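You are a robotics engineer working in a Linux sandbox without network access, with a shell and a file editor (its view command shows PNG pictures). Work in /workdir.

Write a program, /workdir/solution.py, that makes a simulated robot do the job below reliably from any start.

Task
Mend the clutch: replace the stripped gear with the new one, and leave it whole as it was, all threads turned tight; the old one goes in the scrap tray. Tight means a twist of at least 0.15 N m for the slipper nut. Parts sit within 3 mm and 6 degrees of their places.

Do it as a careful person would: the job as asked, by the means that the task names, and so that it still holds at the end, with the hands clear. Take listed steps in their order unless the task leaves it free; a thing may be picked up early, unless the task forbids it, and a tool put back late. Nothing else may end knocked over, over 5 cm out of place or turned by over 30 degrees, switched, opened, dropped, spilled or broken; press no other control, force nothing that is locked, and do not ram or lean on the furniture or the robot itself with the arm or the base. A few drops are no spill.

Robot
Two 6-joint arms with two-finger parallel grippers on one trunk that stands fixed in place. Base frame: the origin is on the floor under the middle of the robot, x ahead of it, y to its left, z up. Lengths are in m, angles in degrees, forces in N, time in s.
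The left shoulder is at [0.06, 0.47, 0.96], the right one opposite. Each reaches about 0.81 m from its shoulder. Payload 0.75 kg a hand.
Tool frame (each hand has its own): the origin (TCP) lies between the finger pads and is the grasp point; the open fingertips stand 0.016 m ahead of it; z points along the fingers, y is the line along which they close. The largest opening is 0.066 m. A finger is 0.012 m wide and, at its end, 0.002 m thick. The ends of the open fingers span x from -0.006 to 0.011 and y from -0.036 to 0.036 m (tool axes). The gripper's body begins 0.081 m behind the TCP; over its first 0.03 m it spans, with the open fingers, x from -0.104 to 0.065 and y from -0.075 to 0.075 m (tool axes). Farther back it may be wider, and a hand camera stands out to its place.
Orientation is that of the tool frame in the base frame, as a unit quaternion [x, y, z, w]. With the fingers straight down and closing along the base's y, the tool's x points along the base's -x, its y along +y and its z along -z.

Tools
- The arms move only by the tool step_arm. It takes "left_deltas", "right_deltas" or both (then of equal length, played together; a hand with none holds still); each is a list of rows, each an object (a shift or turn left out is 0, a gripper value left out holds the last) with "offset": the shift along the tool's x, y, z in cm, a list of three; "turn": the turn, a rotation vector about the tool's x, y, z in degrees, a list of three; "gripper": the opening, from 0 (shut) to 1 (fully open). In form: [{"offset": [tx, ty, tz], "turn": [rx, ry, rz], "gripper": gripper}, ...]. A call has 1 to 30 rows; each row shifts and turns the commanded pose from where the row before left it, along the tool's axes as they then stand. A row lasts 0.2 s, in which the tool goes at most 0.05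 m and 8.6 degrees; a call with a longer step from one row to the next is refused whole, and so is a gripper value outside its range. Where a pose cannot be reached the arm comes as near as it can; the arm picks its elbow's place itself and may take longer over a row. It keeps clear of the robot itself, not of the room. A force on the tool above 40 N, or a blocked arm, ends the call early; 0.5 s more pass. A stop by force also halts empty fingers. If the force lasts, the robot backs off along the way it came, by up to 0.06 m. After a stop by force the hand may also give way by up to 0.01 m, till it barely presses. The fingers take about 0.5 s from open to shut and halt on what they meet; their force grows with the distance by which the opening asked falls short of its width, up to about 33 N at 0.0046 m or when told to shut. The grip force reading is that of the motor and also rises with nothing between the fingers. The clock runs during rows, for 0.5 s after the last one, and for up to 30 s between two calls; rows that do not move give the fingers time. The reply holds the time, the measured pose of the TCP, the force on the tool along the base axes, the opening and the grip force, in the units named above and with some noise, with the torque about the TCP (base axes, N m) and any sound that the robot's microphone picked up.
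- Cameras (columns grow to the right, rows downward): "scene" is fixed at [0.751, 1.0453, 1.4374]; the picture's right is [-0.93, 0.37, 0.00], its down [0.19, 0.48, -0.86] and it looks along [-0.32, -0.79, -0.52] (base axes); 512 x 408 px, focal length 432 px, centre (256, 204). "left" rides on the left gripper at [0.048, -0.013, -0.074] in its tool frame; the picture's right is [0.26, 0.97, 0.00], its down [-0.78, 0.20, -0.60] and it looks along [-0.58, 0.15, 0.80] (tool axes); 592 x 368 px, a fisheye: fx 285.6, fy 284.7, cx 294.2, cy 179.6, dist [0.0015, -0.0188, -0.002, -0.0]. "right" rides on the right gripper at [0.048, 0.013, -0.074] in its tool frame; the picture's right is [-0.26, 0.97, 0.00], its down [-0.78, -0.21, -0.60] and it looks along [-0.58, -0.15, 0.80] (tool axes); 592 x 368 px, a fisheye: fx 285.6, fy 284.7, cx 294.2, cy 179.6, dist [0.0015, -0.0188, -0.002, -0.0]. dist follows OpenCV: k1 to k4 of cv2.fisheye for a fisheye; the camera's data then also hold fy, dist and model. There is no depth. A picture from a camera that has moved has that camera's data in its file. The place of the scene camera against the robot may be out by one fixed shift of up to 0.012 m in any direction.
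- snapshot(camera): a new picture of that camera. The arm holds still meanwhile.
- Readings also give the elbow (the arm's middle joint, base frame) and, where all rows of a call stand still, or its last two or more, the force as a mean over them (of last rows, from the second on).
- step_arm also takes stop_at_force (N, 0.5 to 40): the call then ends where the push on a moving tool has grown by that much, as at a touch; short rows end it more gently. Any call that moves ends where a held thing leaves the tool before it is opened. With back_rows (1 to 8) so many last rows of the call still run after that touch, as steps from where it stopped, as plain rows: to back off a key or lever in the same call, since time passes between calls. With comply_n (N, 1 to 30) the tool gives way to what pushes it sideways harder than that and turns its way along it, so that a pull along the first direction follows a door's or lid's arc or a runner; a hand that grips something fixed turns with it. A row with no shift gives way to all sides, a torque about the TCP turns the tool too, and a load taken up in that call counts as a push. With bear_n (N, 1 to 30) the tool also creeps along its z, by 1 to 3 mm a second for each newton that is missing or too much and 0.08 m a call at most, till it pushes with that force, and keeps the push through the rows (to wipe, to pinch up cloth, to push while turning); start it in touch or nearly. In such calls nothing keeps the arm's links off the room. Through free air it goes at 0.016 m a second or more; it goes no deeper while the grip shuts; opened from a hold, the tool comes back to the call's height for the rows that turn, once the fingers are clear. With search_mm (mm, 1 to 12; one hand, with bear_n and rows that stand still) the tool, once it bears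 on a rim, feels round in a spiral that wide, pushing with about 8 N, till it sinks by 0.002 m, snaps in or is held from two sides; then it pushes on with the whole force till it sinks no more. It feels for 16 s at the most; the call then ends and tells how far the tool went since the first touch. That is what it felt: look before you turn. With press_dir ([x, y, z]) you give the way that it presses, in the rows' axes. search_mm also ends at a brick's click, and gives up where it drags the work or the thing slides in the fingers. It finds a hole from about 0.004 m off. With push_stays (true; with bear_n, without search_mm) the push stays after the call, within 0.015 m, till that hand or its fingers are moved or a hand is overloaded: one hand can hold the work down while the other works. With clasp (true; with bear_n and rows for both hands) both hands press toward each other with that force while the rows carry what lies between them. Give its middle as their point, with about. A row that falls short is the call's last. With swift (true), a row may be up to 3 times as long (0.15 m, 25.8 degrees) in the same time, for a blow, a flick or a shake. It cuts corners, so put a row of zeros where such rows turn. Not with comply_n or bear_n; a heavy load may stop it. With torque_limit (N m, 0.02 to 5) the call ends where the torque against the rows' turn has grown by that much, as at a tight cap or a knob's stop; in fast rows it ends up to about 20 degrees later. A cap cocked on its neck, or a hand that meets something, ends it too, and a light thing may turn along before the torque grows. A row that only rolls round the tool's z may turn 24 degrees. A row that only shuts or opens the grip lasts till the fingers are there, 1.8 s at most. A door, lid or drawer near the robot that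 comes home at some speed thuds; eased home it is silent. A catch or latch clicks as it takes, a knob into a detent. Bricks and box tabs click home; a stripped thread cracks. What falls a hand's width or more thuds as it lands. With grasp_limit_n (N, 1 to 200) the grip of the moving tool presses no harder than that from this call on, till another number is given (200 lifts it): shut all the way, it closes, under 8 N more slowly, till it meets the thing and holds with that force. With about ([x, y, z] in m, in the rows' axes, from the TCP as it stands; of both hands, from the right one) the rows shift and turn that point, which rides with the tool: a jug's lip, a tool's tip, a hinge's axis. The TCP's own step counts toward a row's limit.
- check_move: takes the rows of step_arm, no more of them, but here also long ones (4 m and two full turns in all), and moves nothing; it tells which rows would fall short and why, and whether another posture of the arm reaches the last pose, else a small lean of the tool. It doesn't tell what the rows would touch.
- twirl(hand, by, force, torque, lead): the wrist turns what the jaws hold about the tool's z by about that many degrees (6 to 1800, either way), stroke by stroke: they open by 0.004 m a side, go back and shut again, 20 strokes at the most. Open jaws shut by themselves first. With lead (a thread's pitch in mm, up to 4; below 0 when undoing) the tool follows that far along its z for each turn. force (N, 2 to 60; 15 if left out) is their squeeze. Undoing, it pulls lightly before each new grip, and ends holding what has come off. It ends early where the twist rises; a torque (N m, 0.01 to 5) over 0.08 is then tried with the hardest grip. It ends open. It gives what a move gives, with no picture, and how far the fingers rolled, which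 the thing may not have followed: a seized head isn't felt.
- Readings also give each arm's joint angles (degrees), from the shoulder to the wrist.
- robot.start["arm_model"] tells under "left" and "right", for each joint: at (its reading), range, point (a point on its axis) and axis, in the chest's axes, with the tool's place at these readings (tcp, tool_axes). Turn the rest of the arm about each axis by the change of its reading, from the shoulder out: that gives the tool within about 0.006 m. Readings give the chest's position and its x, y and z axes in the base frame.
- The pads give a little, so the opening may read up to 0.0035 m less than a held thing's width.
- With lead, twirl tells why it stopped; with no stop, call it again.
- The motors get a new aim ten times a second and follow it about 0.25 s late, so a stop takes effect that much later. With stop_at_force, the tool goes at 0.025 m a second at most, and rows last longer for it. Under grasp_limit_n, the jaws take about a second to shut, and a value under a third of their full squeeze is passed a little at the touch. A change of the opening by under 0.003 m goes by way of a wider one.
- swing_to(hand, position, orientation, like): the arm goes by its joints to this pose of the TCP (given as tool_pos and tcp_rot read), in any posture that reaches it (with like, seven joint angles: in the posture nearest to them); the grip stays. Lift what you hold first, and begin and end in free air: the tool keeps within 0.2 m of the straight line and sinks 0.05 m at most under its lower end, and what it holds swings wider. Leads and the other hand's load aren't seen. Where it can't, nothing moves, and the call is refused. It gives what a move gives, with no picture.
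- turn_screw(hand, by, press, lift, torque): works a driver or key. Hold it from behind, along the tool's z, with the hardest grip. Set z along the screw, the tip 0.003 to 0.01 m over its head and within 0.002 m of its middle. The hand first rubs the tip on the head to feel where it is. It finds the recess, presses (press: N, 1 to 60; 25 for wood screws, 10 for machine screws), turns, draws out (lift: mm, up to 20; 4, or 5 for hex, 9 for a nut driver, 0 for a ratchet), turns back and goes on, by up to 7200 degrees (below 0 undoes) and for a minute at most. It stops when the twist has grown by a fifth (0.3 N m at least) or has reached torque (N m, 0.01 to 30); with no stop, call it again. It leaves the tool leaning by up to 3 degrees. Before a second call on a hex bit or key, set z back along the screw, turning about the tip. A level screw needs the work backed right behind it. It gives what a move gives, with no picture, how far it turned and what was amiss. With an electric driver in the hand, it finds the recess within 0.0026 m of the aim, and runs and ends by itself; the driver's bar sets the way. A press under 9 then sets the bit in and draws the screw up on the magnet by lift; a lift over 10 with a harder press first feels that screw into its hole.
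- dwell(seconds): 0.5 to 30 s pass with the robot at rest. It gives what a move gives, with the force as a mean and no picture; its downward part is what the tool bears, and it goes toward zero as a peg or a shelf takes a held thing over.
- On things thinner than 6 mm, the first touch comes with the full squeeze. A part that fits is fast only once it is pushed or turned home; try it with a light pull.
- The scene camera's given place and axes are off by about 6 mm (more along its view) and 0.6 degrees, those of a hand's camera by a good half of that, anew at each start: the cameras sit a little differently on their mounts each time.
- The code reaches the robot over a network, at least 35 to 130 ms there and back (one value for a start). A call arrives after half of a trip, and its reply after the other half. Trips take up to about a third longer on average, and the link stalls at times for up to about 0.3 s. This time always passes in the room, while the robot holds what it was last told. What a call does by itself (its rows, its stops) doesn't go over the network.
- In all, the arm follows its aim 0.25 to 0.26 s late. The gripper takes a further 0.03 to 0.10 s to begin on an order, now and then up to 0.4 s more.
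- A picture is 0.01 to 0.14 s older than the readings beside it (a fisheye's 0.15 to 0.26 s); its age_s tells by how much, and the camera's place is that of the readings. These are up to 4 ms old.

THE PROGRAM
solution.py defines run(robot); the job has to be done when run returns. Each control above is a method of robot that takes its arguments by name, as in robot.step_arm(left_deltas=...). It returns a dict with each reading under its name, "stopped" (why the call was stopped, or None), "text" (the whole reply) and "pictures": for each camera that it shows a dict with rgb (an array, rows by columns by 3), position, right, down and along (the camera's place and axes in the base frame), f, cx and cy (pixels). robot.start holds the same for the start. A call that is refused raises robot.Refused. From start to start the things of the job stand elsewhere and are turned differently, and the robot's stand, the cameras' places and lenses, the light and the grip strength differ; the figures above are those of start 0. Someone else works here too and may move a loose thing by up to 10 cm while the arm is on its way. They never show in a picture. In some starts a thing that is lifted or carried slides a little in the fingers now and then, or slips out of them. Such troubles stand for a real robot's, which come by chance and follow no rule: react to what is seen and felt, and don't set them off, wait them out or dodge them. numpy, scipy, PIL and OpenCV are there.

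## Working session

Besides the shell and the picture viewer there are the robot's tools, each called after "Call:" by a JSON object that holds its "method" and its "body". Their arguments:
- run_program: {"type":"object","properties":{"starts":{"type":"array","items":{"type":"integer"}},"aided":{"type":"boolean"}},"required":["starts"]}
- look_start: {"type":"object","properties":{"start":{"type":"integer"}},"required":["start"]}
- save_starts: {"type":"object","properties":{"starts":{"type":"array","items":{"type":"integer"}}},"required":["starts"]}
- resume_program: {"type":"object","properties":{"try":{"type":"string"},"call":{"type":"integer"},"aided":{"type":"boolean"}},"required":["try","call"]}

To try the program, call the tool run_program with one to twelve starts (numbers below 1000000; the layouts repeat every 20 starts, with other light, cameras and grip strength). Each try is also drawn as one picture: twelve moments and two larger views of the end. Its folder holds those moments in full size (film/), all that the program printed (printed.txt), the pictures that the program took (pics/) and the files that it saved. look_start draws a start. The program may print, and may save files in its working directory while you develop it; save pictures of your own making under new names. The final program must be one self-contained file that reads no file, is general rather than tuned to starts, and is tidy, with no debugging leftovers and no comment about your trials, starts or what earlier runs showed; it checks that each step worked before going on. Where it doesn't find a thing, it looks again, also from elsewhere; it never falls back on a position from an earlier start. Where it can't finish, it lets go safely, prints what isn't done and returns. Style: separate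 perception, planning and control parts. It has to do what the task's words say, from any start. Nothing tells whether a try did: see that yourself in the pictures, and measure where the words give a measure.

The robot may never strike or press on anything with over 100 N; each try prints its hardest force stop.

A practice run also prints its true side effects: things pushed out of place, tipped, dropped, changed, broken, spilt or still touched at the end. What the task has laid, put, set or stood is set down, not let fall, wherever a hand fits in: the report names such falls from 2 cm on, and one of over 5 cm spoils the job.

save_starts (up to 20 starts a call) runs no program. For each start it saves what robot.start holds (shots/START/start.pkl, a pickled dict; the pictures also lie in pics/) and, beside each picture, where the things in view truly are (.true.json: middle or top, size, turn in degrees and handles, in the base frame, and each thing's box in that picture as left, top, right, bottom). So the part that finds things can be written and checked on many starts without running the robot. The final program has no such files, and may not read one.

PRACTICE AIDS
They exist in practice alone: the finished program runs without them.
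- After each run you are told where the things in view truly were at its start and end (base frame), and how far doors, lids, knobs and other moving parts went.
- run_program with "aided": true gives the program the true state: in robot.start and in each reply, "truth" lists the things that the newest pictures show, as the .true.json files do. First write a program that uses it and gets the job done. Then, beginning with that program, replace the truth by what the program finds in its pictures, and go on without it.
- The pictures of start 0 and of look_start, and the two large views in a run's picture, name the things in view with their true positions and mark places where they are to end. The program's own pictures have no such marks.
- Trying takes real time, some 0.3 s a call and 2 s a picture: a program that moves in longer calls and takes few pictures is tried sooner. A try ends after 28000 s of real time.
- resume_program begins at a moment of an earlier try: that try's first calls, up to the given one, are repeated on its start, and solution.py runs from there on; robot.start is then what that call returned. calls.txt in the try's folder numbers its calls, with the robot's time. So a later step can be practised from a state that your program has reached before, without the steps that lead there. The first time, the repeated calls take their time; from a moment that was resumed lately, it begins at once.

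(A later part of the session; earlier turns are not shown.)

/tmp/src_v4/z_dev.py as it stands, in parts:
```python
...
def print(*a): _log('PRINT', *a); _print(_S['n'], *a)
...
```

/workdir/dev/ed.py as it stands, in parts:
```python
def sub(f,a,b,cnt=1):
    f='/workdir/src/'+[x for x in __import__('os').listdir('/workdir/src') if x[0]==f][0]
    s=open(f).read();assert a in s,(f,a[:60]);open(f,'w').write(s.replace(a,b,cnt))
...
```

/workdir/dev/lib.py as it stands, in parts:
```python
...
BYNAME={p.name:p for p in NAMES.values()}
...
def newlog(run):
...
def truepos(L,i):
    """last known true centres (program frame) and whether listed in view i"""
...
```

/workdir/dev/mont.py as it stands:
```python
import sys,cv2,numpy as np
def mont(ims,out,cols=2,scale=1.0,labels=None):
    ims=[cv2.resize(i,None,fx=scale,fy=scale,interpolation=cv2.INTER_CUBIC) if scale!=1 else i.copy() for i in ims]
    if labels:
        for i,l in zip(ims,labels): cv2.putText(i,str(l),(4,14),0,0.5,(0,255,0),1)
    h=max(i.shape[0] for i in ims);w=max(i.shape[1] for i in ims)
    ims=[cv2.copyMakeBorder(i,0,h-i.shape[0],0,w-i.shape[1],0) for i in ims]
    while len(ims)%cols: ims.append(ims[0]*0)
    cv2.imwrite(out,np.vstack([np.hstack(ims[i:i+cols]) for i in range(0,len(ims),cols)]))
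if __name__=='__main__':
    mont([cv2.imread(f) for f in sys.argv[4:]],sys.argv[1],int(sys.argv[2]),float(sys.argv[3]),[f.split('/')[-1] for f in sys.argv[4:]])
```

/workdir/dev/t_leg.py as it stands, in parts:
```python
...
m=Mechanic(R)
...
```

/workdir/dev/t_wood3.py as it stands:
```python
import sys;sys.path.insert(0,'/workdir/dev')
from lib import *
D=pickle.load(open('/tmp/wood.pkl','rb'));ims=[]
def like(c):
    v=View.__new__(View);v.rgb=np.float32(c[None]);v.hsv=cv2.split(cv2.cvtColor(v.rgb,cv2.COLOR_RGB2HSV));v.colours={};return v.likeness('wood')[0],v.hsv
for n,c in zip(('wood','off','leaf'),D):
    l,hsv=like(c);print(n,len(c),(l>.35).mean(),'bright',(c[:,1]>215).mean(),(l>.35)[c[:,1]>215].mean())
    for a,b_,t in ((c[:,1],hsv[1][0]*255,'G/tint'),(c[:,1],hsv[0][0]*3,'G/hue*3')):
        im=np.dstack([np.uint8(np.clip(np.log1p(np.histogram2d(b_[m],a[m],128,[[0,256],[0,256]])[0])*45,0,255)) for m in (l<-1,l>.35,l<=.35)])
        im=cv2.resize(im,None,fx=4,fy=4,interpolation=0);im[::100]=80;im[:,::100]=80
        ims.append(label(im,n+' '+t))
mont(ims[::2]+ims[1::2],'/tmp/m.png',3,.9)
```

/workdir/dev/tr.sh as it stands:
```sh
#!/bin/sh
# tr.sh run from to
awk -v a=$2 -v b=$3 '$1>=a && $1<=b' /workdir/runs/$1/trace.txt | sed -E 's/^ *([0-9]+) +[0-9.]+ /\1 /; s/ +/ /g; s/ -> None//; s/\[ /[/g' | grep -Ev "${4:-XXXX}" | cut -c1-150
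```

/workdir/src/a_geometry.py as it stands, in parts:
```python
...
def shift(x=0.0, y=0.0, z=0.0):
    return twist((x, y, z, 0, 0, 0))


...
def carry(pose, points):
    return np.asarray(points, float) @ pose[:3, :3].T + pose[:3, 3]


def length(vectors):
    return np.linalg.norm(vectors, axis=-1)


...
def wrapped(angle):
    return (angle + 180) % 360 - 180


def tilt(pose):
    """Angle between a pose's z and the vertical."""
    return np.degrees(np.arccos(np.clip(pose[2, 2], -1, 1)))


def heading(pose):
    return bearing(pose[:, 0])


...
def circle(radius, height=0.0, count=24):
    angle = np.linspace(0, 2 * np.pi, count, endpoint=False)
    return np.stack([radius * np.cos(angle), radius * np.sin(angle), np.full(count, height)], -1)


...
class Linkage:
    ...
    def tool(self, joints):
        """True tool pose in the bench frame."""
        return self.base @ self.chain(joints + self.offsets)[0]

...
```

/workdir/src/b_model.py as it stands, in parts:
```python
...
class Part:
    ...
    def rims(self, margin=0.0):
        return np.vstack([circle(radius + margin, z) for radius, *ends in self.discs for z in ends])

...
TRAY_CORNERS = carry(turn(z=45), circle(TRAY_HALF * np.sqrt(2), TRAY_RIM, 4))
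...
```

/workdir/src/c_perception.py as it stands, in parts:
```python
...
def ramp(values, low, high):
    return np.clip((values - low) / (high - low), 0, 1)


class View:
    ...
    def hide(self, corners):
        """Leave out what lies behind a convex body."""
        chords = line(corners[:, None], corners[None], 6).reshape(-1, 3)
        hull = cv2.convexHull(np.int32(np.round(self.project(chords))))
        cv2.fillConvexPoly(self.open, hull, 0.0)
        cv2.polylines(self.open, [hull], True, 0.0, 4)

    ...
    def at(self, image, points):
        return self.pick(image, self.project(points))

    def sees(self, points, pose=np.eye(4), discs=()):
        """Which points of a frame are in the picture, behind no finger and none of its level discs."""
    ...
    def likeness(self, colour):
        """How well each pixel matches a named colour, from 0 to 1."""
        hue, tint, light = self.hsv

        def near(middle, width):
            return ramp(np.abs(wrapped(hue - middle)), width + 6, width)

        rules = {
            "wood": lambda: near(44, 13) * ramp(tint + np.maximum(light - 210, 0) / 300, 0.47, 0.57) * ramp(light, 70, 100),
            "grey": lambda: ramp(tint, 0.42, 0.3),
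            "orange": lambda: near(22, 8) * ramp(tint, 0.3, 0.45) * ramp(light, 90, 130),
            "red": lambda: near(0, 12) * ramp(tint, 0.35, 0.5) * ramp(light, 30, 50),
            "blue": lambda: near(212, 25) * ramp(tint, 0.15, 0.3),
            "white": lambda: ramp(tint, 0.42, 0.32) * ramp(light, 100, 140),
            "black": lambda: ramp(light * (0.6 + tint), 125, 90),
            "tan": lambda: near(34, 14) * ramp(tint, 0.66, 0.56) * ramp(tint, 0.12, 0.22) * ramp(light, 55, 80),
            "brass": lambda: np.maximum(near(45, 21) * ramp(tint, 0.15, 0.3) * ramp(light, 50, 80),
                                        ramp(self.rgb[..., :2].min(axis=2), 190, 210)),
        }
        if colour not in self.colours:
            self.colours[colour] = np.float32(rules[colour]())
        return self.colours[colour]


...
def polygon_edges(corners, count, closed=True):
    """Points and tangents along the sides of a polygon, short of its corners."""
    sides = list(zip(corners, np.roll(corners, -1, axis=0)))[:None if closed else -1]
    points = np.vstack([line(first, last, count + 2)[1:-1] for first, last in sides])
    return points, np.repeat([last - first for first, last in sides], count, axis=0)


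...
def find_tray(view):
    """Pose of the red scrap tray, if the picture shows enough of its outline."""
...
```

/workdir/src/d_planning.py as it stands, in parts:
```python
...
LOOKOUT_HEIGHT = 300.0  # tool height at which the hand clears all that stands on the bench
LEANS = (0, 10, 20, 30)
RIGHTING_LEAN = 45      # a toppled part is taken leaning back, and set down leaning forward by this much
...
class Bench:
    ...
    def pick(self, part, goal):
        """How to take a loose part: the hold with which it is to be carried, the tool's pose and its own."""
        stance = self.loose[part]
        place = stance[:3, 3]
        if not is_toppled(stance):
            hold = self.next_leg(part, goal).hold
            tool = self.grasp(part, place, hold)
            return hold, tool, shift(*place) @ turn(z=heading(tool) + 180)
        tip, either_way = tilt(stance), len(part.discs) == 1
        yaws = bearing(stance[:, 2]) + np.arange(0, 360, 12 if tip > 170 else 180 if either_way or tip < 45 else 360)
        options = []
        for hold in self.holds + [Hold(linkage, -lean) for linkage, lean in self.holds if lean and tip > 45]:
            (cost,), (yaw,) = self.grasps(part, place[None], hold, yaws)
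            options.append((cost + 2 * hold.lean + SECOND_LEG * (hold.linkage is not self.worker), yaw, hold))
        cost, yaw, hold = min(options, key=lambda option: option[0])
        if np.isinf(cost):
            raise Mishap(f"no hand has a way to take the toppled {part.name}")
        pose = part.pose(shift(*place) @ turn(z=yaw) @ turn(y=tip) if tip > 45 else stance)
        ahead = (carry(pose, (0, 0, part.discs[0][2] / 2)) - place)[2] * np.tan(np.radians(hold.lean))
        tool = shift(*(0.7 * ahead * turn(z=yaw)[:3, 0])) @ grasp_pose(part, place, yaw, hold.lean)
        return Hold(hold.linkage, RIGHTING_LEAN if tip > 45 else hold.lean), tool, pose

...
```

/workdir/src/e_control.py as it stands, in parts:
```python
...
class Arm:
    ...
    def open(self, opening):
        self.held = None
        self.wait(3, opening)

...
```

```bash
cd /workdir && dev/tr.sh 022_start99 1925 1965 'settle|take_stock'; echo; dev/tr.sh 022_start99 2064 2110 'settle|take_stock'; tail -12 runs/022_start99/trace.txt | cut -c1-160; echo; dev/tr.sh 022_start103 515 545 'settle|take_stock'; grep -E "feel" runs/022_start99/trace.txt | awk '{for(i=1;i<=NF;i++) if($i=="->") print $(i+1)}' | sort -g | sed -n '1,3p;$p'; grep -c thud runs/022_start99/trace.txt
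```

```text
1928 seize stripped gear left/10 [524.94 102.18 19.71] [13] [4.76 0. 20.25 0.13 10.46 0.48] o=52.1
1929 > set_down stripped gear in the scrap tray
1933 TRUTH v155 stripped gear [516. 123. 148.] tilt 1
1933 held v155 [-0.74 0.01 -0.08 0.01 1.3 ] 0.83 o=52.1
1935 STOP stopped in row 5 (left hand): the held thing left the tool; the commanded pose is now the measured one {}
1935 PRINT Setback: the stripped gear has left the fingers.
1937 > bring stripped gear in the scrap tray
1937 > recover stripped gear
1937 > locate stripped gear [519.51 107.5 101.67]
1937 > search [519.51 107.5 101.67] the stripped gear
1940 TRUTH v156 stripped gear [527. 119. 4.] tilt 0
1942 confirm stripped gear -> True [1] [518.58 108.82 -0.01]
1942 > take_from_bench stripped gear in the scrap tray
1945 confirm stripped gear -> True [1] [519.24 108.93 0. ]
1959 feel left [520.06 111.45 17.43] -> 1.35 [7] [-1.57 0.97 1.27 -0.38 -0.32 0.51]

2066 seize stripped gear left/10 [525.46 101.53 19.69] [6] [5.17 0. 19.64 0.38 10.55 0.11] o=52.1
2067 > set_down stripped gear in the scrap tray
2071 TRUTH v165 stripped gear [513. 127. 137.] tilt 0
2071 held v165 [1.69 0.03 0.2 0.05 0.77] 0.88 o=52.1
2073 STOP stopped in row 7 (left hand): the held thing left the tool; the commanded pose is now the measured one {}
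2073 PRINT Setback: the stripped gear has left the fingers.
2075 > bring stripped gear in the scrap tray
2075 > recover stripped gear
2075 > locate stripped gear [527.24 101.11 49.24]
2075 > search [527.24 101.11 49.24] the stripped gear
2079 TRUTH v166 stripped gear [534. 112. 4.] tilt 0
2083 confirm stripped gear -> True [1] [525.55 102.11 -0.01]
2083 > take_from_bench stripped gear in the scrap tray
2088 confirm stripped gear -> True [1] [525.69 101.77 -0.01]
2097 feel left [524.87 104.29 17.42] -> 0.98 [6] [0.96 -1.18 2.07 -0.07 0.11 -0.15]
2106 seize stripped gear left/20 [524.87 104.29 20.36] [9] [4.34 0. 17.85 0.18 20.11 0.03] o=52.1
2107 > set_down stripped gear in the scrap tray
2692 3025.2    seize  stripped gear left/10 [526.79  99.45  19.4 ] -> None [3] [ 2.88  0.   18.79 -0.22  9.79 -0.04] o=52.4
2693 3026.9   > set_down  stripped gear in the scrap tray
2697 3031.3       TRUTH v214 stripped gear [513. 127. 146.] tilt 0
2697 3031.3    held v214 [ 0.22  0.39  0.51 -0.17  0.06] 0.87 o=52.4
2697 3031.3    take_stock  v214 -> None [0] tray [ 460.42 -112.71   -0.05] whi(434,280) bra(359,267) bla(524,189) red(495,250) blu(375,326)
2700 3036.4    settle left [525.96 101.84  25.15] 1.00 -> None [0] [-0.46  0.51  1.37  0.16 -0.09  0.38]
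2710 3047.9    feel left [525.96 101.84  19.15] -> -1.76 [10] [ 0.37 -0.66  1.26  0.29 -0.11  0.15]
2713 3051.5        TRUTH v215 stripped gear [534. 112.   4.] tilt 0
2713 3051.5    confirm  stripped gear -> True [1] [526.27 102.01   0.  ]
2713 3051.5  PRINT Setback: the stripped gear does not get in the scrap tray.
2716 3058.0  PRINT Not done: put the stripped gear in the scrap tray; put the new gear on the shaft; put the pressure plate on the shaft; put the spring on the 
2716 3058.0  END real 3920 cpu 227 views 216

518 seize stripped gear left/30 [425. -45.1 21.15] [14] [6.91 0. 19.87 -0.01 30.38 0.28] o=52.1
519 > set_down stripped gear in the scrap tray
520 STOP stopped in row 4 (left hand): the held thing left the tool; the commanded pose is now the measured one {}
520 PRINT Setback: the stripped gear has left the fingers.
522 > bring stripped gear in the scrap tray
522 > recover stripped gear
522 > locate stripped gear [427.51 -41.59 84.61]
522 > search [427.51 -41.59 84.61] the stripped gear
526 TRUTH v46 stripped gear [432. -41. 4.] tilt 0
528 confirm stripped gear -> True [1] [431.1 -49.44 -0. ]
528 > take_from_bench stripped gear in the scrap tray
534 confirm stripped gear -> True [1] [433.31 -48.4 0.01]
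-1.95
-1.76
-0.97
4.27
0
```

```bash
cd /workdir && grep -E "TRUTH|PRINT|STOP|> " runs/022_start81/trace.txt | sed -E 's/ +/ /g' | cut -c1-110 | head -60; python3 - <<'E'
import sys;sys.path.insert(0,'/workdir/dev')
from lib import *
L=newlog('022_start81');last=None
for i,v in enumerate(L['views']):
    for t in v['truth'] or []:
        if 'transm' in t['name'] or 'steer' in t['name']:
            k=(t['name'],t.get('centre',t.get('top')),t.get('turn'))
            if k!=last: print(i,v['n'],v['where'],k,t.get('size'))
            last=k
E
```

```text
 0 0.0 > survey 
 4 4.8 > calibrate left [450.94 175.51 5.15] (stripped gear,pressure plate,spring,spring retainer)
 18 27.0 take_stock v1 -> None [0] tray None whi(380,38)
 18 27.0 take_stock v2 -> None [0] tray [ 452.94 -100.05 -0.04] whi(380,38)
 18 27.0 take_stock v3 -> None [0] tray [ 452.94 -100.05 -0.04] whi(380,38)
 18 27.0 take_stock v4 -> None [0] tray [245.18 -3.93 -0. ] whi(380,38)
 18 27.0 take_stock v5 -> None [0] tray [ 451.4 -105.11 0. ] whi(380,38)
 18 27.0 take_stock v6 -> None [0] tray [ 451.4 -105.11 0. ] whi(380,38)
 18 27.0 > search [413.75 145.81 0. ] the scrap tray
 20 35.1 take_stock v7 -> None [0] tray [245.27 27.09 -0. ] whi(380,38)
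 22 37.8 take_stock v8 -> None [0] tray [ 453.79 -102.99 -0.05] whi(380,36)
 24 41.8 take_stock v9 -> None [0] tray [ 453.79 -102.99 -0.05] whi(380,36)
 24 41.8 > locate new gear [380.3 36.56 0. ]
 24 41.8 > search [380.3 36.56 0. ] the new gear
 26 45.2 take_stock v10 -> None [0] tray [ 452.91 -104.5 -0.06] whi(380,36)
 28 47.6 confirm new gear -> True [1] [380.03 36.34 -0.01]
 28 47.6 > bring new gear on the shaft
 28 47.6 > unscrew 
 31 50.5 track_gearbox v12 -> True [0] [413.49 145.63 -0.13 0.01 0. -1.37] [413.5 145.6 112.87]
 33 54.4 roll left 189.34 -> None [1] T=0.06 o=36.9 q6=-156.3 [407.2 147.06 145.59]
 35 55.1 track_gearbox v13 -> True [0] [413.32 145.42 0.71 -0.04 0.06 -1.47] [413.44 145.49 113.71]
 35 55.1 nut_height v13 -> 1.14 [0] 
 45 64.2 settle left [413.45 145.49 122.36] -> None [9] [ 0.19 -0.17 0.13 -0.09 -0.15 0.03]
 47 69.3 roll left -316.00 -1.00 -> None [1] T=-0.07 o=24.8 q6=158.2 [413.43 145.12 123.23]
 49 74.3 roll left 315.93 -> None [1] T=0.06 o=36.9 q6=-156.2 [412.94 145.7 123.12]
 51 75.1 track_gearbox v14 -> True [0] [412.88 145.66 0.46 -0. 0.02 -1.33] [412.91 145.67 113.46]
 51 75.1 nut_height v14 -> 0.89 [0] 
 63 84.8 settle left [412.92 145.67 121.84] -> None [12] [ 0.11 -0.54 -0.01 -0.16 -0.03 0.04]
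 65 89.9 roll left -316.00 -1.00 -> None [1] T=-0.05 o=24.2 q6=158.3 [413.18 145.96 122.49]
 67 94.9 roll left 316.37 -> None [1] T=0.04 o=36.3 q6=-156.3 [412.05 146.28 122.8 ]
 69 95.7 TRUTH v15 slipper nut [418. 160. 110.] tilt 0
 69 95.7 track_gearbox v15 -> True [0] [412.99 145.81 0.58 0. 0.02 -1.5 ] [413.03 145.81 113.58]
 69 95.7 nut_height v15 -> 1.62 [0] 
 72 98.3 settle left [413.04 145.81 122.7 ] -> None [3] [-0.09 0.19 0.33 -0.06 0.1 -0.04]
 74 103.7 roll left -316.00 -1.00 -> None [1] T=-0.13 o=24.8 q6=158.5 [413.21 145.54 123.93]
 76 108.7 roll left 316.19 -> None [1] T=0.04 o=36.9 q6=-156.1 [413.74 144.93 124.95]
 78 109.5 track_gearbox v16 -> True [0] [412.94 145.79 0.64 -0.04 0.01 -1.42] [412.95 145.87 113.64]
 78 109.5 nut_height v16 -> 2.50 [0] 
 80 111.2 settle left [412.96 145.87 123.64] -> None [2] [-0.24 -0.25 -0.56 0.08 0. 0.02]
 82 116.8 roll left -316.00 -1.00 -> None [1] T=-0.11 o=24.5 q6=158.8 [412.95 146.48 124.15]
 84 121.6 roll left 316.33 -> None [1] T=0.07 o=36.3 q6=-156.4 [412.37 146.95 124.95]
 86 122.4 track_gearbox v17 -> True [0] [412.92 145.85 0.79 -0.02 0.03 -1.36] [412.98 145.9 113.79]
 86 122.4 nut_height v17 -> 3.24 [0] 
 92 127.3 settle left [412.99 145.9 124.53] -> None [6] [-0.18 -0.49 0.63 0.06 -0.06 -0.05]
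 94 132.7 roll left -316.00 -1.00 -> None [1] T=-0.07 o=24.8 q6=159.0 [413.16 146.09 125.9 ]
 96 137.8 roll left 316.94 -> None [1] T=0.07 o=36.9 q6=-156.9 [412.56 145.29 126.08]
 98 138.5 TRUTH v18 slipper nut [418. 160. 112.] tilt 0
 98 138.5 track_gearbox v18 -> True [0] [413.02 145.83 0.65 -0. 0.01 -1.33] [413.03 145.84 113.65]
 98 138.5 nut_height v18 -> 4.14 [0] 
 99 139.5 settle left [413.03 145.84 125.29] -> None [1] [-0.08 0.05 0.91 -0.08 -0.05 -0.08]
 101 145.1 roll left -316.00 -1.00 -> None [1] T=-0.08 o=24.2 q6=158.6 [413.13 145.71 126.92]
 103 150.1 roll left 316.09 -> None [1] T=0.07 o=36.3 q6=-155.9 [412.94 145.79 127.04]
 105 150.8 track_gearbox v19 -> True [0] [412.92 145.71 0.77 -0.05 0.03 -1.45] [412.98 145.81 113.77]
 105 150.8 nut_height v19 -> 5.11 [0] 
 105 150.8 settle left [412.99 145.82 126.38] -> None [0] [-0.05 -0.12 0.66 0.2 0.06 -0. ]
 107 156.6 roll left -316.00 -1.00 -> None [1] T=-0.10 o=25.1 q6=158.6 [412.35 146.09 127.65]
 109 161.6 roll left 316.17 -> None [1] T=0.09 o=36.9 q6=-156.0 [412.64 145.97 129.14]
 111 162.4 TRUTH v20 slipper nut [418. 160. 114.] tilt 0
 111 162.4 track_gearbox v20 -> True [0] [413.01 145.7 0.81 -0.05 0.02 -1.44] [413.05 145.8 113.81]
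 111 162.4 nut_height v20 -> 6.30 [0] 
0 4 survey ('steering wheel', [0.616, 0.306, 1.002], None) None
1 7 survey/calibrate ('steering trim knob', [0.657, 0.318, 1.043], None) None
1 7 survey/calibrate ('radio transmitter', [0.66, 0.332, 0.966], None) [0.134, 0.076, 0.232]
2 9 survey/calibrate ('steering wheel', [0.616, 0.306, 1.002], None) None
2 9 survey/calibrate ('steering trim knob', [0.657, 0.318, 1.043], None) None
2 9 survey/calibrate ('radio transmitter', [0.66, 0.332, 0.966], None) [0.134, 0.076, 0.232]
3 11 survey/calibrate ('steering wheel', [0.616, 0.306, 1.002], None) None
3 11 survey/calibrate ('steering trim knob', [0.657, 0.318, 1.043], None) None
3 11 survey/calibrate ('radio transmitter', [0.66, 0.332, 0.966], None) [0.134, 0.076, 0.232]
4 13 survey/calibrate ('steering wheel', [0.616, 0.306, 1.002], None) None
4 13 survey/calibrate ('steering trim knob', [0.657, 0.318, 1.043], None) None
4 13 survey/calibrate ('radio transmitter', [0.66, 0.332, 0.966], None) [0.134, 0.076, 0.232]
5 15 survey/calibrate ('steering wheel', [0.616, 0.306, 1.002], None) None
5 15 survey/calibrate ('steering trim knob', [0.657, 0.318, 1.043], None) None
5 15 survey/calibrate ('radio transmitter', [0.66, 0.332, 0.966], None) [0.134, 0.076, 0.232]
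6 18 survey/calibrate ('steering wheel', [0.616, 0.306, 1.002], None) None
6 18 survey/calibrate ('steering trim knob', [0.657, 0.318, 1.043], None) None
6 18 survey/calibrate ('radio transmitter', [0.66, 0.332, 0.966], None) [0.134, 0.076, 0.232]
7 20 survey/search ('steering wheel', [0.616, 0.306, 1.002], None) None
7 20 survey/search ('steering trim knob', [0.657, 0.318, 1.043], None) None
7 20 survey/search ('radio transmitter', [0.66, 0.332, 0.966], None) [0.134, 0.076, 0.232]
7 20 survey/search ('transmitter power switch', [0.657, 0.367, 1.042], None) None
8 22 survey/search ('steering wheel', [0.616, 0.306, 1.002], None) None
8 22 survey/search ('steering trim knob', [0.657, 0.318, 1.043], None) None
8 22 survey/search ('radio transmitter', [0.66, 0.332, 0.966], None) [0.134, 0.076, 0.232]
9 24 survey/search ('steering wheel', [0.616, 0.306, 1.002], None) None
9 24 survey/search ('steering trim knob', [0.657, 0.318, 1.043], None) None
9 24 survey/search ('radio transmitter', [0.66, 0.332, 0.966], None) [0.134, 0.076, 0.232]
10 26 survey/locate/search ('steering wheel', [0.616, 0.306, 1.002], None) None
10 26 survey/locate/search ('steering trim knob', [0.657, 0.318, 1.043], None) None
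11 28 survey/locate/search/confirm ('steering wheel', [0.616, 0.306, 1.002], None) None
12 31 unscrew ('steering trim knob', [0.657, 0.318, 1.043], None) None
12 31 unscrew ('radio transmitter', [0.66, 0.332, 0.966], None) [0.134, 0.076, 0.232]
13 35 unscrew ('steering wheel', [0.616, 0.306, 1.002], None) None
13 35 unscrew ('steering trim knob', [0.657, 0.318, 1.043], None) None
13 35 unscrew ('radio transmitter', [0.66, 0.332, 0.966], None) [0.134, 0.076, 0.232]
14 51 unscrew ('steering wheel', [0.616, 0.306, 1.002], None) None
14 51 unscrew ('steering trim knob', [0.657, 0.318, 1.043], None) None
14 51 unscrew ('radio transmitter', [0.66, 0.332, 0.966], None) [0.134, 0.076, 0.232]
15 69 unscrew ('steering wheel', [0.616, 0.306, 1.002], None) None
15 69 unscrew ('radio transmitter', [0.66, 0.332, 0.966], None) [0.134, 0.076, 0.232]
15 69 unscrew ('steering trim knob', [0.657, 0.318, 1.043], None) None
16 78 unscrew ('steering wheel', [0.616, 0.306, 1.002], None) None
16 78 unscrew ('steering trim knob', [0.657, 0.318, 1.043], None) None
16 78 unscrew ('radio transmitter', [0.66, 0.332, 0.966], None) [0.134, 0.076, 0.232]
17 86 unscrew ('steering wheel', [0.616, 0.306, 1.002], None) None
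17 86 unscrew ('steering trim knob', [0.657, 0.318, 1.043], None) None
17 86 unscrew ('radio transmitter', [0.66, 0.332, 0.966], None) [0.134, 0.076, 0.232]
18 98 unscrew ('steering wheel', [0.616, 0.306, 1.002], None) None
18 98 unscrew ('steering trim knob', [0.657, 0.318, 1.043], None) None
18 98 unscrew ('radio transmitter', [0.66, 0.332, 0.966], None) [0.134, 0.076, 0.232]
19 105 unscrew ('steering wheel', [0.616, 0.306, 1.002], None) None
19 105 unscrew ('steering trim knob', [0.657, 0.318, 1.043], None) None
19 105 unscrew ('radio transmitter', [0.66, 0.332, 0.966], None) [0.134, 0.076, 0.232]
20 111 unscrew ('steering wheel', [0.616, 0.306, 1.002], None) None
20 111 unscrew ('steering trim knob', [0.657, 0.318, 1.043], None) None
20 111 unscrew ('radio transmitter', [0.66, 0.332, 0.966], None) [0.134, 0.076, 0.232]
21 115 bring/take_from_shaft ('steering wheel', [0.616, 0.306, 1.002], None) None
21 115 bring/take_from_shaft ('steering trim knob', [0.657, 0.318, 1.043], None) None
21 115 bring/take_from_shaft ('radio transmitter', [0.66, 0.332, 0.966], None) [0.134, 0.076, 0.232]
22 129 bring/set_down ('steering wheel', [0.616, 0.306, 1.002], None) None
22 129 bring/set_down ('steering trim knob', [0.657, 0.318, 1.043], None) None
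22 129 bring/set_down ('radio transmitter', [0.66, 0.332, 0.966], None) [0.134, 0.076, 0.232]
22 129 bring/set_down ('transmitter power switch', [0.657, 0.367, 1.042], None) None
23 142 bring/set_down/confirm ('steering wheel', [0.616, 0.306, 1.002], None) None
23 142 bring/set_down/confirm ('radio transmitter', [0.66, 0.332, 0.966], None) [0.134, 0.076, 0.232]
23 142 bring/set_down/confirm ('steering trim knob', [0.657, 0.318, 1.043], None) None
24 147 bring/take_from_shaft ('steering wheel', [0.616, 0.306, 1.002], None) None
24 147 bring/take_from_shaft ('steering trim knob', [0.657, 0.318, 1.043], None) None
24 147 bring/take_from_shaft ('radio transmitter', [0.66, 0.332, 0.966], None) [0.134, 0.076, 0.232]
25 162 bring/set_down ('steering wheel', [0.616, 0.306, 1.002], None) None
25 162 bring/set_down ('steering trim knob', [0.657, 0.318, 1.043], None) None
25 162 bring/set_down ('radio transmitter', [0.66, 0.332, 0.966], None) [0.134, 0.076, 0.232]
26 178 bring/set_down/confirm ('steering wheel', [0.616, 0.306, 1.002], None) None
26 178 bring/set_down/confirm ('radio transmitter', [0.66, 0.332, 0.966], None) [0.134, 0.076, 0.232]
26 178 bring/set_down/confirm ('steering trim knob', [0.657, 0.318, 1.043], None) None
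27 183 bring/take_from_shaft ('steering wheel', [0.616, 0.306, 1.002], None) None
27 183 bring/take_from_shaft ('steering trim knob', [0.657, 0.318, 1.043], None) None
27 183 bring/take_from_shaft ('radio transmitter', [0.66, 0.332, 0.966], None) [0.134, 0.076, 0.232]
28 202 bring/set_down ('steering wheel', [0.616, 0.306, 1.002], None) None
28 202 bring/set_down ('steering trim knob', [0.657, 0.318, 1.043], None) None
28 202 bring/set_down ('radio transmitter', [0.66, 0.332, 0.966], None) [0.134, 0.076, 0.232]
29 220 bring/set_down/confirm ('steering wheel', [0.616, 0.306, 1.002], None) None
29 220 bring/set_down/confirm ('radio transmitter', [0.66, 0.332, 0.966], None) [0.134, 0.076, 0.232]
29 220 bring/set_down/confirm ('steering trim knob', [0.657, 0.318, 1.043], None) None
30 225 bring/take_from_shaft ('steering wheel', [0.616, 0.306, 1.002], None) None
30 225 bring/take_from_shaft ('steering trim knob', [0.657, 0.318, 1.043], None) None
30 225 bring/take_from_shaft ('radio transmitter', [0.66, 0.332, 0.966], None) [0.134, 0.076, 0.232]
31 247 bring/set_down ('steering wheel', [0.616, 0.306, 1.002], None) None
31 247 bring/set_down ('steering trim knob', [0.657, 0.318, 1.043], None) None
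31 247 bring/set_down ('radio transmitter', [0.66, 0.332, 0.966], None) [0.134, 0.076, 0.232]
32 258 bring/set_down/confirm ('steering wheel', [0.616, 0.306, 1.002], None) None
32 258 bring/set_down/confirm ('radio transmitter', [0.66, 0.332, 0.966], None) [0.134, 0.076, 0.232]
32 258 bring/set_down/confirm ('steering trim knob', [0.657, 0.318, 1.043], None) None
33 263 bring/take_from_shaft ('steering wheel', [0.616, 0.306, 1.002], None) None
33 263 bring/take_from_shaft ('steering trim knob', [0.657, 0.318, 1.043], None) None
33 263 bring/take_from_shaft ('radio transmitter', [0.66, 0.332, 0.966], None) [0.134, 0.076, 0.232]
34 285 bring/set_down ('steering wheel', [0.616, 0.306, 1.002], None) None
38 332 bring/set_down ('steering trim knob', [0.657, 0.318, 1.043], None) None
39 347 bring/set_down/confirm ('steering wheel', [0.616, 0.306, 1.002], None) None
40 353 bring/take_from_bench/calibrate ('steering trim knob', [0.657, 0.318, 1.043], None) None
41 357 bring/take_from_bench/calibrate ('steering wheel', [0.616, 0.306, 1.002], None) None
41 357 bring/take_from_bench/calibrate ('steering trim knob', [0.657, 0.318, 1.043], None) None
41 357 bring/take_from_bench/calibrate ('radio transmitter', [0.66, 0.332, 0.966], None) [0.134, 0.076, 0.232]
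42 359 bring/take_from_bench/calibrate ('steering wheel', [0.616, 0.306, 1.002], None) None
42 359 bring/take_from_bench/calibrate ('steering trim knob', [0.657, 0.318, 1.043], None) None
42 359 bring/take_from_bench/calibrate ('radio transmitter', [0.66, 0.332, 0.966], None) [0.134, 0.076, 0.232]
43 363 bring/take_from_bench/calibrate ('steering wheel', [0.616, 0.306, 1.002], None) None
43 363 bring/take_from_bench/calibrate ('steering trim knob', [0.657, 0.318, 1.043], None) None
44 366 bring/take_from_bench/calibrate ('steering wheel', [0.616, 0.306, 1.002], None) None
45 368 bring/take_from_bench/calibrate ('steering trim knob', [0.657, 0.318, 1.043], None) None
47 388 bring/set_down ('steering wheel', [0.616, 0.306, 1.002], None) None
50 428 bring/put_on_shaft ('steering trim knob', [0.657, 0.318, 1.043], None) None
50 428 bring/put_on_shaft ('radio transmitter', [0.66, 0.332, 0.966], None) [0.134, 0.076, 0.232]
51 477 bring/put_on_shaft ('steering wheel', [0.616, 0.306, 1.002], None) None
51 477 bring/put_on_shaft ('steering trim knob', [0.657, 0.318, 1.043], None) None
51 477 bring/put_on_shaft ('radio transmitter', [0.66, 0.332, 0.966], None) [0.134, 0.076, 0.232]
52 481 bring/take_from_bench/confirm ('steering wheel', [0.616, 0.306, 1.002], None) None
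52 481 bring/take_from_bench/confirm ('radio transmitter', [0.66, 0.332, 0.966], None) [0.134, 0.076, 0.232]
52 481 bring/take_from_bench/confirm ('steering trim knob', [0.657, 0.318, 1.043], None) None
53 485 bring/take_from_bench/locate/search ('steering wheel', [0.616, 0.306, 1.002], None) None
53 485 bring/take_from_bench/locate/search ('steering trim knob', [0.657, 0.318, 1.043], None) None
53 485 bring/take_from_bench/locate/search ('radio transmitter', [0.66, 0.332, 0.966], None) [0.134, 0.076, 0.232]
54 489 bring/take_from_bench/locate/search/confirm ('steering wheel', [0.616, 0.306, 1.002], None) None
54 489 bring/take_from_bench/locate/search/confirm ('steering trim knob', [0.657, 0.318, 1.043], None) None
54 489 bring/take_from_bench/locate/search/confirm ('transmitter power switch', [0.657, 0.367, 1.042], None) None
54 489 bring/take_from_bench/locate/search/confirm ('radio transmitter', [0.66, 0.332, 0.966], None) [0.134, 0.076, 0.232]
55 492 bring/take_from_bench/confirm ('steering wheel', [0.616, 0.306, 1.002], None) None
55 492 bring/take_from_bench/confirm ('radio transmitter', [0.66, 0.332, 0.966], None) [0.134, 0.076, 0.232]
55 492 bring/take_from_bench/confirm ('steering trim knob', [0.657, 0.318, 1.043], None) None
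56 517 bring/set_down ('steering wheel', [0.618, 0.305, 1.002], None) None
59 559 bring/put_on_shaft ('steering trim knob', [0.659, 0.318, 1.043], None) None
59 559 bring/put_on_shaft ('radio transmitter', [0.661, 0.332, 0.966], None) [0.134, 0.076, 0.232]
60 605 bring/put_on_shaft ('steering wheel', [0.618, 0.305, 1.002], None) None
60 605 bring/put_on_shaft ('steering trim knob', [0.659, 0.318, 1.043], None) None
60 605 bring/put_on_shaft ('radio transmitter', [0.661, 0.332, 0.966], None) [0.134, 0.076, 0.232]
61 610 bring/take_from_bench/confirm ('steering wheel', [0.618, 0.305, 1.002], None) None
61 610 bring/take_from_bench/confirm ('radio transmitter', [0.661, 0.332, 0.966], None) [0.134, 0.076, 0.232]
61 610 bring/take_from_bench/confirm ('steering trim knob', [0.659, 0.318, 1.043], None) None
62 637 bring/put_on_shaft ('steering wheel', [0.618, 0.305, 1.002], None) None
62 637 bring/put_on_shaft ('steering trim knob', [0.659, 0.318, 1.043], None) None
62 637 bring/put_on_shaft ('radio transmitter', [0.661, 0.332, 0.966], None) [0.134, 0.076, 0.232]
63 683 bring/put_on_shaft ('steering wheel', [0.618, 0.305, 1.002], None) None
63 683 bring/put_on_shaft ('steering trim knob', [0.659, 0.318, 1.043], None) None
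63 683 bring/put_on_shaft ('radio transmitter', [0.661, 0.332, 0.966], None) [0.134, 0.076, 0.232]
64 687 bring/take_from_bench/confirm ('steering wheel', [0.618, 0.305, 1.002], None) None
64 687 bring/take_from_bench/confirm ('radio transmitter', [0.661, 0.332, 0.966], None) [0.134, 0.076, 0.232]
64 687 bring/take_from_bench/confirm ('steering trim knob', [0.659, 0.318, 1.043], None) None
65 705 bring/put_on_shaft ('steering wheel', [0.618, 0.305, 1.002], None) None
65 705 bring/put_on_shaft ('steering trim knob', [0.659, 0.318, 1.043], None) None
65 705 bring/put_on_shaft ('radio transmitter', [0.661, 0.332, 0.966], None) [0.134, 0.076, 0.232]
66 734 bring/put_on_shaft ('steering wheel', [0.618, 0.305, 1.002], None) None
66 734 bring/put_on_shaft ('steering trim knob', [0.659, 0.318, 1.043], None) None
66 734 bring/put_on_shaft ('radio transmitter', [0.661, 0.332, 0.966], None) [0.134, 0.076, 0.232]
67 738 bring/take_from_bench/confirm ('steering wheel', [0.618, 0.305, 1.002], None) None
67 738 bring/take_from_bench/confirm ('radio transmitter', [0.661, 0.332, 0.966], None) [0.134, 0.076, 0.232]
67 738 bring/take_from_bench/confirm ('steering trim knob', [0.659, 0.318, 1.043], None) None
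68 763 bring/put_on_shaft ('steering wheel', [0.618, 0.305, 1.002], None) None
68 763 bring/put_on_shaft ('steering trim knob', [0.659, 0.318, 1.043], None) None
68 763 bring/put_on_shaft ('radio transmitter', [0.661, 0.332, 0.966], None) [0.134, 0.076, 0.232]
69 790 bring/put_on_shaft ('steering wheel', [0.618, 0.305, 1.002], None) None
69 790 bring/put_on_shaft ('steering trim knob', [0.659, 0.318, 1.043], None) None
69 790 bring/put_on_shaft ('radio transmitter', [0.661, 0.332, 0.966], None) [0.134, 0.076, 0.232]
70 792 tighten ('steering wheel', [0.618, 0.305, 1.002], None) None
70 792 tighten ('steering trim knob', [0.659, 0.318, 1.043], None) None
70 792 tighten ('radio transmitter', [0.661, 0.332, 0.966], None) [0.134, 0.076, 0.232]
71 804 tighten ('steering wheel', [0.618, 0.305, 1.002], None) None
71 804 tighten ('steering trim knob', [0.659, 0.318, 1.043], None) None
71 804 tighten ('radio transmitter', [0.661, 0.332, 0.966], None) [0.134, 0.076, 0.232]
72 814 tighten ('steering wheel', [0.618, 0.305, 1.002], None) None
72 814 tighten ('steering trim knob', [0.659, 0.318, 1.043], None) None
72 814 tighten ('radio transmitter', [0.661, 0.332, 0.966], None) [0.134, 0.076, 0.232]
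73 824 tighten ('steering wheel', [0.618, 0.305, 1.002], None) None
73 824 tighten ('steering trim knob', [0.659, 0.318, 1.043], None) None
73 824 tighten ('radio transmitter', [0.661, 0.332, 0.966], None) [0.134, 0.076, 0.232]
74 830 tighten ('steering wheel', [0.618, 0.305, 1.002], None) None
74 830 tighten ('radio transmitter', [0.661, 0.332, 0.966], None) [0.134, 0.076, 0.232]
74 830 tighten ('steering trim knob', [0.659, 0.318, 1.043], None) None
75 840 tighten ('steering wheel', [0.618, 0.305, 1.002], None) None
75 840 tighten ('steering trim knob', [0.659, 0.318, 1.043], None) None
75 840 tighten ('radio transmitter', [0.661, 0.332, 0.966], None) [0.134, 0.076, 0.232]
76 851 tighten ('steering wheel', [0.618, 0.305, 1.002], None) None
76 851 tighten ('radio transmitter', [0.661, 0.332, 0.966], None) [0.134, 0.076, 0.232]
76 851 tighten ('steering trim knob', [0.659, 0.318, 1.043], None) None
77 884 tighten ('steering wheel', [0.618, 0.305, 1.002], None) None
77 884 tighten ('radio transmitter', [0.661, 0.332, 0.966], None) [0.134, 0.076, 0.232]
77 884 tighten ('steering trim knob', [0.659, 0.318, 1.043], None) None
```

```bash
cd /workdir && dev/tr.sh 022_start81 478 535 'take_stock'; python3 - <<'E'
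import sys;sys.path.insert(0,'/workdir/dev')
from lib import *
L=newlog('022_start81')
for c in L['calls']:
    if 490<=c['n']<=517 and (c['n']<496 or c['n']>510 or c['n']%4==0): print(c['n'],c['goal'][:3,3].round(),(c['tool']-c['goal'])[:3,3].round(1),wrapped(heading(c['tool'])+180).round(),(180-tilt(c['tool'])).round(),c['F'],c['where'][6:])
ims=[np.uint8(L['view'](i).rgb[...,::-1]) for i in (54,55,4,7)]
mont(ims,'/tmp/m.png',2,1)
E
python3 dev/t_leg.py 022_start81 55 >/dev/null; cp /tmp/m.png /tmp/m2.png; python3 - <<'E'
import sys;sys.path.insert(0,'/workdir/dev')
from lib import *
L=newlog('022_start81')
ims=[np.uint8(L['view'](i).rgb[...,::-1]) for i in (54,55,7)]+[cv2.imread('/tmp/m2.png')[300:668,208:800]]
mont(ims,'/tmp/m.png',2,1)
E
cat dev/traypos.py
```

```text
481 TRUTH v52 pressure plate [569. 303. 6.] tilt 0
481 confirm pressure plate -> False [1] None
481 > locate pressure plate [512.64 225.13 16.44]
481 > search [512.64 225.13 16.44] the pressure plate
489 confirm pressure plate -> True [1] [568.73 285.56 -0. ]
492 confirm pressure plate -> True [1] [566.42 285.57 0.05]
500 settle left [561.14 284.45 21.86] 1.00 [7] [-0.19 -1.15 0.72 -0.31 0.02 -0.12]
505 feel left [561.14 284.45 17.41] -> 1.46 [5] [-1.3 -1.79 1.58 -0.35 0.28 -0.38]
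511 settle left [561.14 284.45 19.32] 0.60 0.90 [6] [0.47 -0.09 0.81 -0.14 -0.27 0.05]
512 seize pressure plate left/30 [561.14 284.45 19.32] [7] [4.95 0. 18.64 -0.13 30.16 0.23] o=33.8
513 > set_down pressure plate on the shaft
517 TRUTH v56 pressure plate [403. 34. 143.] tilt 1
517 held v56 [1.01 0.57 -1.38 -0.56 -0.74] 0.96 o=33.8
523 settle left [389.68 23.77 24.69] 1.00 [4] [-0.77 -0.19 0.73 -0.03 0.29 -0.23]
528 feel left [389.68 23.77 18.69] -> 2.10 [5] [-0.86 0.77 1.96 0.22 0.48 -0.19]
531 TRUTH v57 pressure plate [403. 36. 6.] tilt 0
531 confirm pressure plate -> True [1] [394.72 21.11 0.09]
531 > take_from_bench pressure plate on the shaft
490 [563. 284. 269.] [-2.6  1.4 -0.6] 12.0 30.0 [-7.8, 3.5, -4.5] take_from_bench
491 [563. 284.  53.] [-3.  -5.9  2.2] 12.0 30.0 [0.6, -0.2, 2.6] take_from_bench
493 [561. 284.  32.] [-2.1 -3.8  1.7] 12.0 30.0 [0.6, -0.5, 2.9] take_from_bench
494 [561. 284.  22.] [-2.1 -4.   0.8] 12.0 30.0 [1.2, -1.3, 3.0] take_from_bench/settle
495 [561. 284.  22.] [-1.8 -2.8  0.2] 12.0 30.0 [-4.0, 1.7, 0.7] take_from_bench/settle
496 [561. 284.  22.] [-0.7 -2.2  0.6] 12.0 30.0 [-1.3, -0.3, 0.2] take_from_bench/settle
500 [561. 284.  22.] [-0.2 -1.2  0.7] 12.0 30.0 [-3.3, 1.8, -0.2] take_from_bench/settle
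504 [561. 284.  13.] [-0.2 -1.9  6.3] 12.0 30.0 [-1.8, -1.6, 10.7] take_from_bench/feel
508 [561. 284.  19.] [-0.4 -0.9  0.3] 12.0 30.0 [1.1, 0.7, 1.0] take_from_bench/seize/settle
511 [561. 284.  19.] [ 0.5 -0.1  0.8] 12.0 30.0 [-0.7, 0.7, 0.1] take_from_bench/seize/settle
513 [561. 284.  53.] [-2.  -1.  -4.3] 12.0 29.0 [0.7, 0.3, -3.1] take_from_bench
514 [559. 283.  84.] [-2.6 -1.2 -4. ] 12.0 29.0 [0.6, 0.0, -4.2] set_down
515 [557. 282. 155.] [-1.9 -2.4 -2.5] 12.0 28.0 [-0.3, 1.0, -4.7] set_down
516 [389.  24. 155.] [ 1.4 -2.   2.6] -36.0 30.0 [-4.4, 7.2, -1.9] set_down
import sys; sys.path.insert(0,'/workdir/dev')
from lib import *
for r in sorted(glob.glob('runs/%s_*'%sys.argv[1])):
    L=newlog(r[5:]);T={};T0={}
    for v in L['views']:
        for t in v['truth'] or []:
            if t.get('tilt') is not None: T[t['name']]=np.array(t.get('centre',t.get('top')))*1000;T0.setdefault(t['name'],T[t['name']])
    if 'scrap tray' in T:
        c=[c for c in L['calls'] if 'set_down/feel' in c['where']]
        v=L['views'][-1]
        print(r[5:],'gear-tray',(T['stripped gear']-T['scrap tray'])[:2],'tray moved',(T['scrap tray']-T0['scrap tray'])[:2],'seen',(v['loose']['stripped gear'][:2,3]-v['tray'][:2,3]) if 'stripped gear' in v['loose'] else '')
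```

View /tmp/m.png

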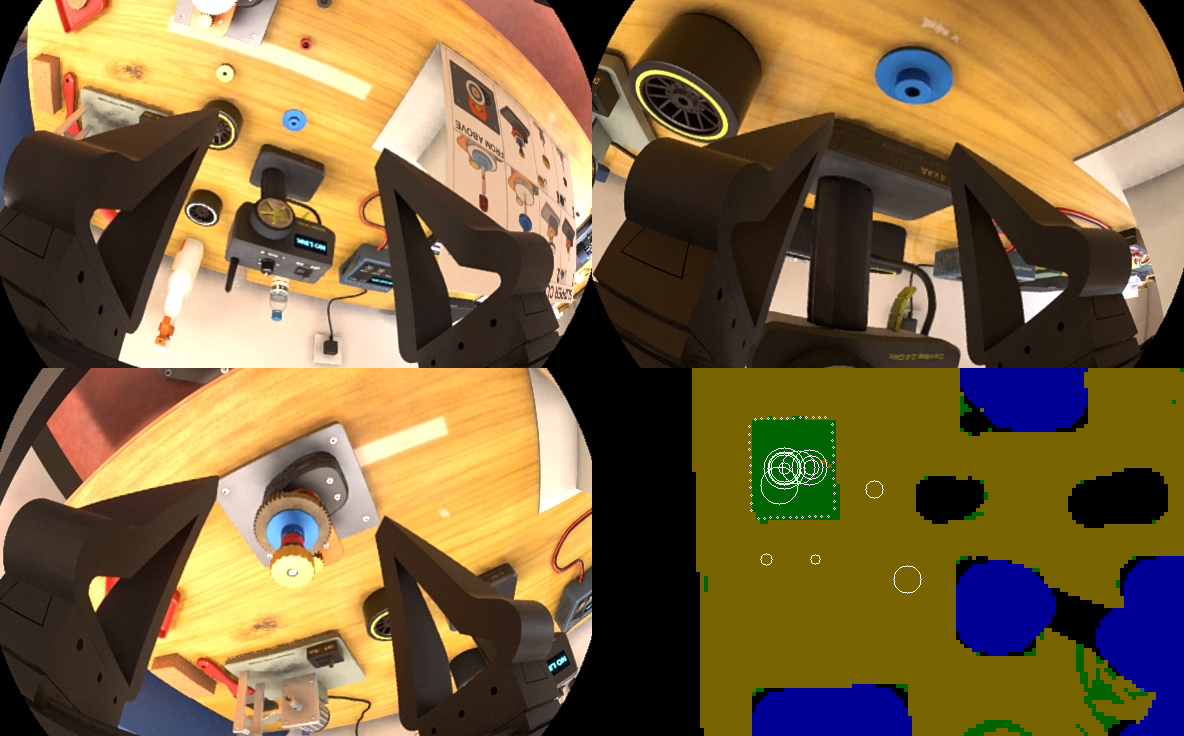

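```bash
cd /workdir && cp -r src /tmp/src_v5 && cat dev/ed.py && python3 - <<'E'
import sys;sys.path.insert(0,'/workdir/dev')
from ed import *
sub('c','''"wood": lambda: near(44, 13) * ramp(tint + np.maximum(light - 210, 0) / 300, 0.47, 0.57) * ramp(light, 70, 100),''','''"wood": lambda: near(45, 15) * ramp(tint + 0.3 * glare, 0.47, 0.57) * ramp(light, 70, 100),''')
sub('c','''        hue, tint, light = self.hsv
''','''        hue, tint, light = self.hsv
        glare = ramp(self.rgb[..., 1], 160, 250)
''')
sub('d','LEANS = (0, 10, 20, 30)','LEANS = (0, 10, 20, 30, 40)')
sub('d','for linkage, lean in self.holds if lean and tip > 45]','for linkage, lean in self.holds if 0 < lean <= 30 and tip > 45]')
E
python3 dev/t_wood3.py 2>/dev/null; cat > dev/t_tray.py <<'E'
import sys;sys.path.insert(0,'/workdir/dev')
from lib import *
from multiprocessing import Pool
def one(run):
    out=[]
    try: L=newlog(run)
    except Exception: return out
    truepos(L,3)
    T=next((carry(L['G'],np.array(t.get('centre',t.get('top')))*1000-L['sh']) for v in L['views'] for t in v['truth'] or [] if t['name']=='scrap tray'),None)
    for i,r in enumerate(L['views'][:70]):
        if i and (r['where'].startswith('survey') or r['where'].endswith('set_down') or r['where'].endswith('search')):
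            v=L['view'](i,True)
            if r['held']: v.hide(carry(v.tool@r['in_hand'],BYNAME[r['held']].rims(2.0)))
            p=find_tray(v)
            vis=v.sees(carry(shift(*T[:2]),circle(55,10))).mean()
            if p is None: out.append((run,i,vis,None));continue
            ring=polygon_edges(TRAY_CORNERS*(1.35,1.35,0.5),10)[0];ring=carry(p,ring[v.sees(ring,p)])
            rim=polygon_edges(TRAY_CORNERS*(.9,.9,0.6),10)[0];rim=carry(p,rim[v.sees(rim,p)])
            out.append((run,i,vis,length((p[:3,3]-T)[:2]),v.at(v.likeness('wood'),ring).mean(),v.at(v.likeness('red'),ring).mean(),v.at(v.likeness('red'),rim).mean(),np.median(v.at(v.hsv[1],rim))))
    return out
runs=[os.path.basename(d) for d in sorted(glob.glob('/workdir/runs/02[012]_*'))]
with Pool(2) as P: R=sum(P.map(one,runs,1),[])
pickle.dump(R,open('/tmp/tray.pkl','wb'))
good=np.array([r[3:] for r in R if r[3] is not None and r[3]<25]);print(len(R),len(good));print(np.percentile(good,[0,1,5,50,95,100],axis=0))
print('missed',[(r[0][-8:],r[1]) for r in R if r[3] is None and r[2]>.9])
for r in R:
    if r[3] is not None and r[3]>=25: print(r[0],r[1],np.array(r[2:]))
E
time python3 dev/t_tray.py
```

```text
def sub(f,a,b,cnt=1):
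    f='/workdir/src/'+[x for x in __import__('os').listdir('/workdir/src') if x[0]==f][0]
    s=open(f).read();assert a in s,(f,a[:60]);open(f,'w').write(s.replace(a,b,cnt))
def fn(f,name,new):
    """replace the def called name (with its body) by new text"""
    import ast
    f='/workdir/src/'+[x for x in __import__('os').listdir('/workdir/src') if x[0]==f][0]
    s=open(f).read();n=[n for n in ast.walk(ast.parse(s)) if isinstance(n,ast.FunctionDef) and n.name==name];assert len(n)==1,(name,len(n));n=n[0]
    L=s.split('\n');a=min([n.lineno]+[d.lineno for d in n.decorator_list])
    if new: L[a-1:n.end_lineno]=new.strip('\n').split('\n')
    else: L[a-1:n.end_lineno+(1 if n.col_offset else 2)]=[]
    open(f,'w').write('\n'.join(L))
wood 285845 0.9617939792544911 bright 0.141086952719131 0.804359146023953
off 241476 6.21179744570889e-05 bright 0.0 nan
leaf 14103 0.003545344962064809 bright 0.02538466992838403 0.0
695 310
[[ 0.01  0.34  0.    0.81  0.61]
 [ 0.14  0.55  0.    0.89  0.68]
 [ 0.53  0.75  0.    0.99  0.76]
 [ 2.    0.98  0.    1.    0.85]
 [ 4.21  1.    0.01  1.    0.89]
 [10.67  1.    0.09  1.    0.93]]
missed [('_start67', 2), ('_start75', 1), ('_start75', 7), ('_start75', 8), ('_start75', 10), ('_start78', 12), ('_start67', 2), ('_start88', 3), ('_start88', 8), ('_start98', 12)]
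020_start64 1 [  0.   202.8    0.68   0.     0.87   0.67]
020_start73 1 [  0.   191.55   0.63   0.     0.69   0.69]
020_start79 1 [  0.   276.56   0.65   0.     0.92   0.64]
020_start79 27 [  0.   301.95   0.6    0.11   0.87   0.64]
021_start73 1 [  0.   191.88   0.62   0.     0.71   0.68]
021_start83 1 [  0.   215.32   0.61   0.01   0.78   0.66]
021_start92 1 [  0.08 167.01   0.66   0.01   0.74   0.69]
022_start101 4 [  0.21 233.15   0.49   0.13   0.76   0.7 ]
022_start101 22 [  0.   284.82   0.68   0.04   0.89   0.71]
022_start101 34 [  0.08 210.88   0.5    0.     0.77   0.69]
022_start81 4 [  0.   230.03   0.55   0.14   0.73   0.58]
022_start81 7 [  0.17 244.95   0.52   0.17   0.87   0.61]
022_start81 25 [  0.21 282.92   0.75   0.06   0.98   0.61]
022_start81 34 [  0.08 211.86   0.48   0.01   0.8    0.6 ]
022_start94 22 [  0.33 190.88   0.71   0.02   0.8    0.78]
022_start99 1 [  0.   277.4    0.39   0.02   0.92   0.63]
022_start99 7 [  0.29 261.09   0.23   0.21   0.88   0.63]
022_start99 25 [  0.   301.58   0.48   0.17   0.95   0.63]
real	1m20.107s
user	2m31.123s
sys	0m1.610s
```

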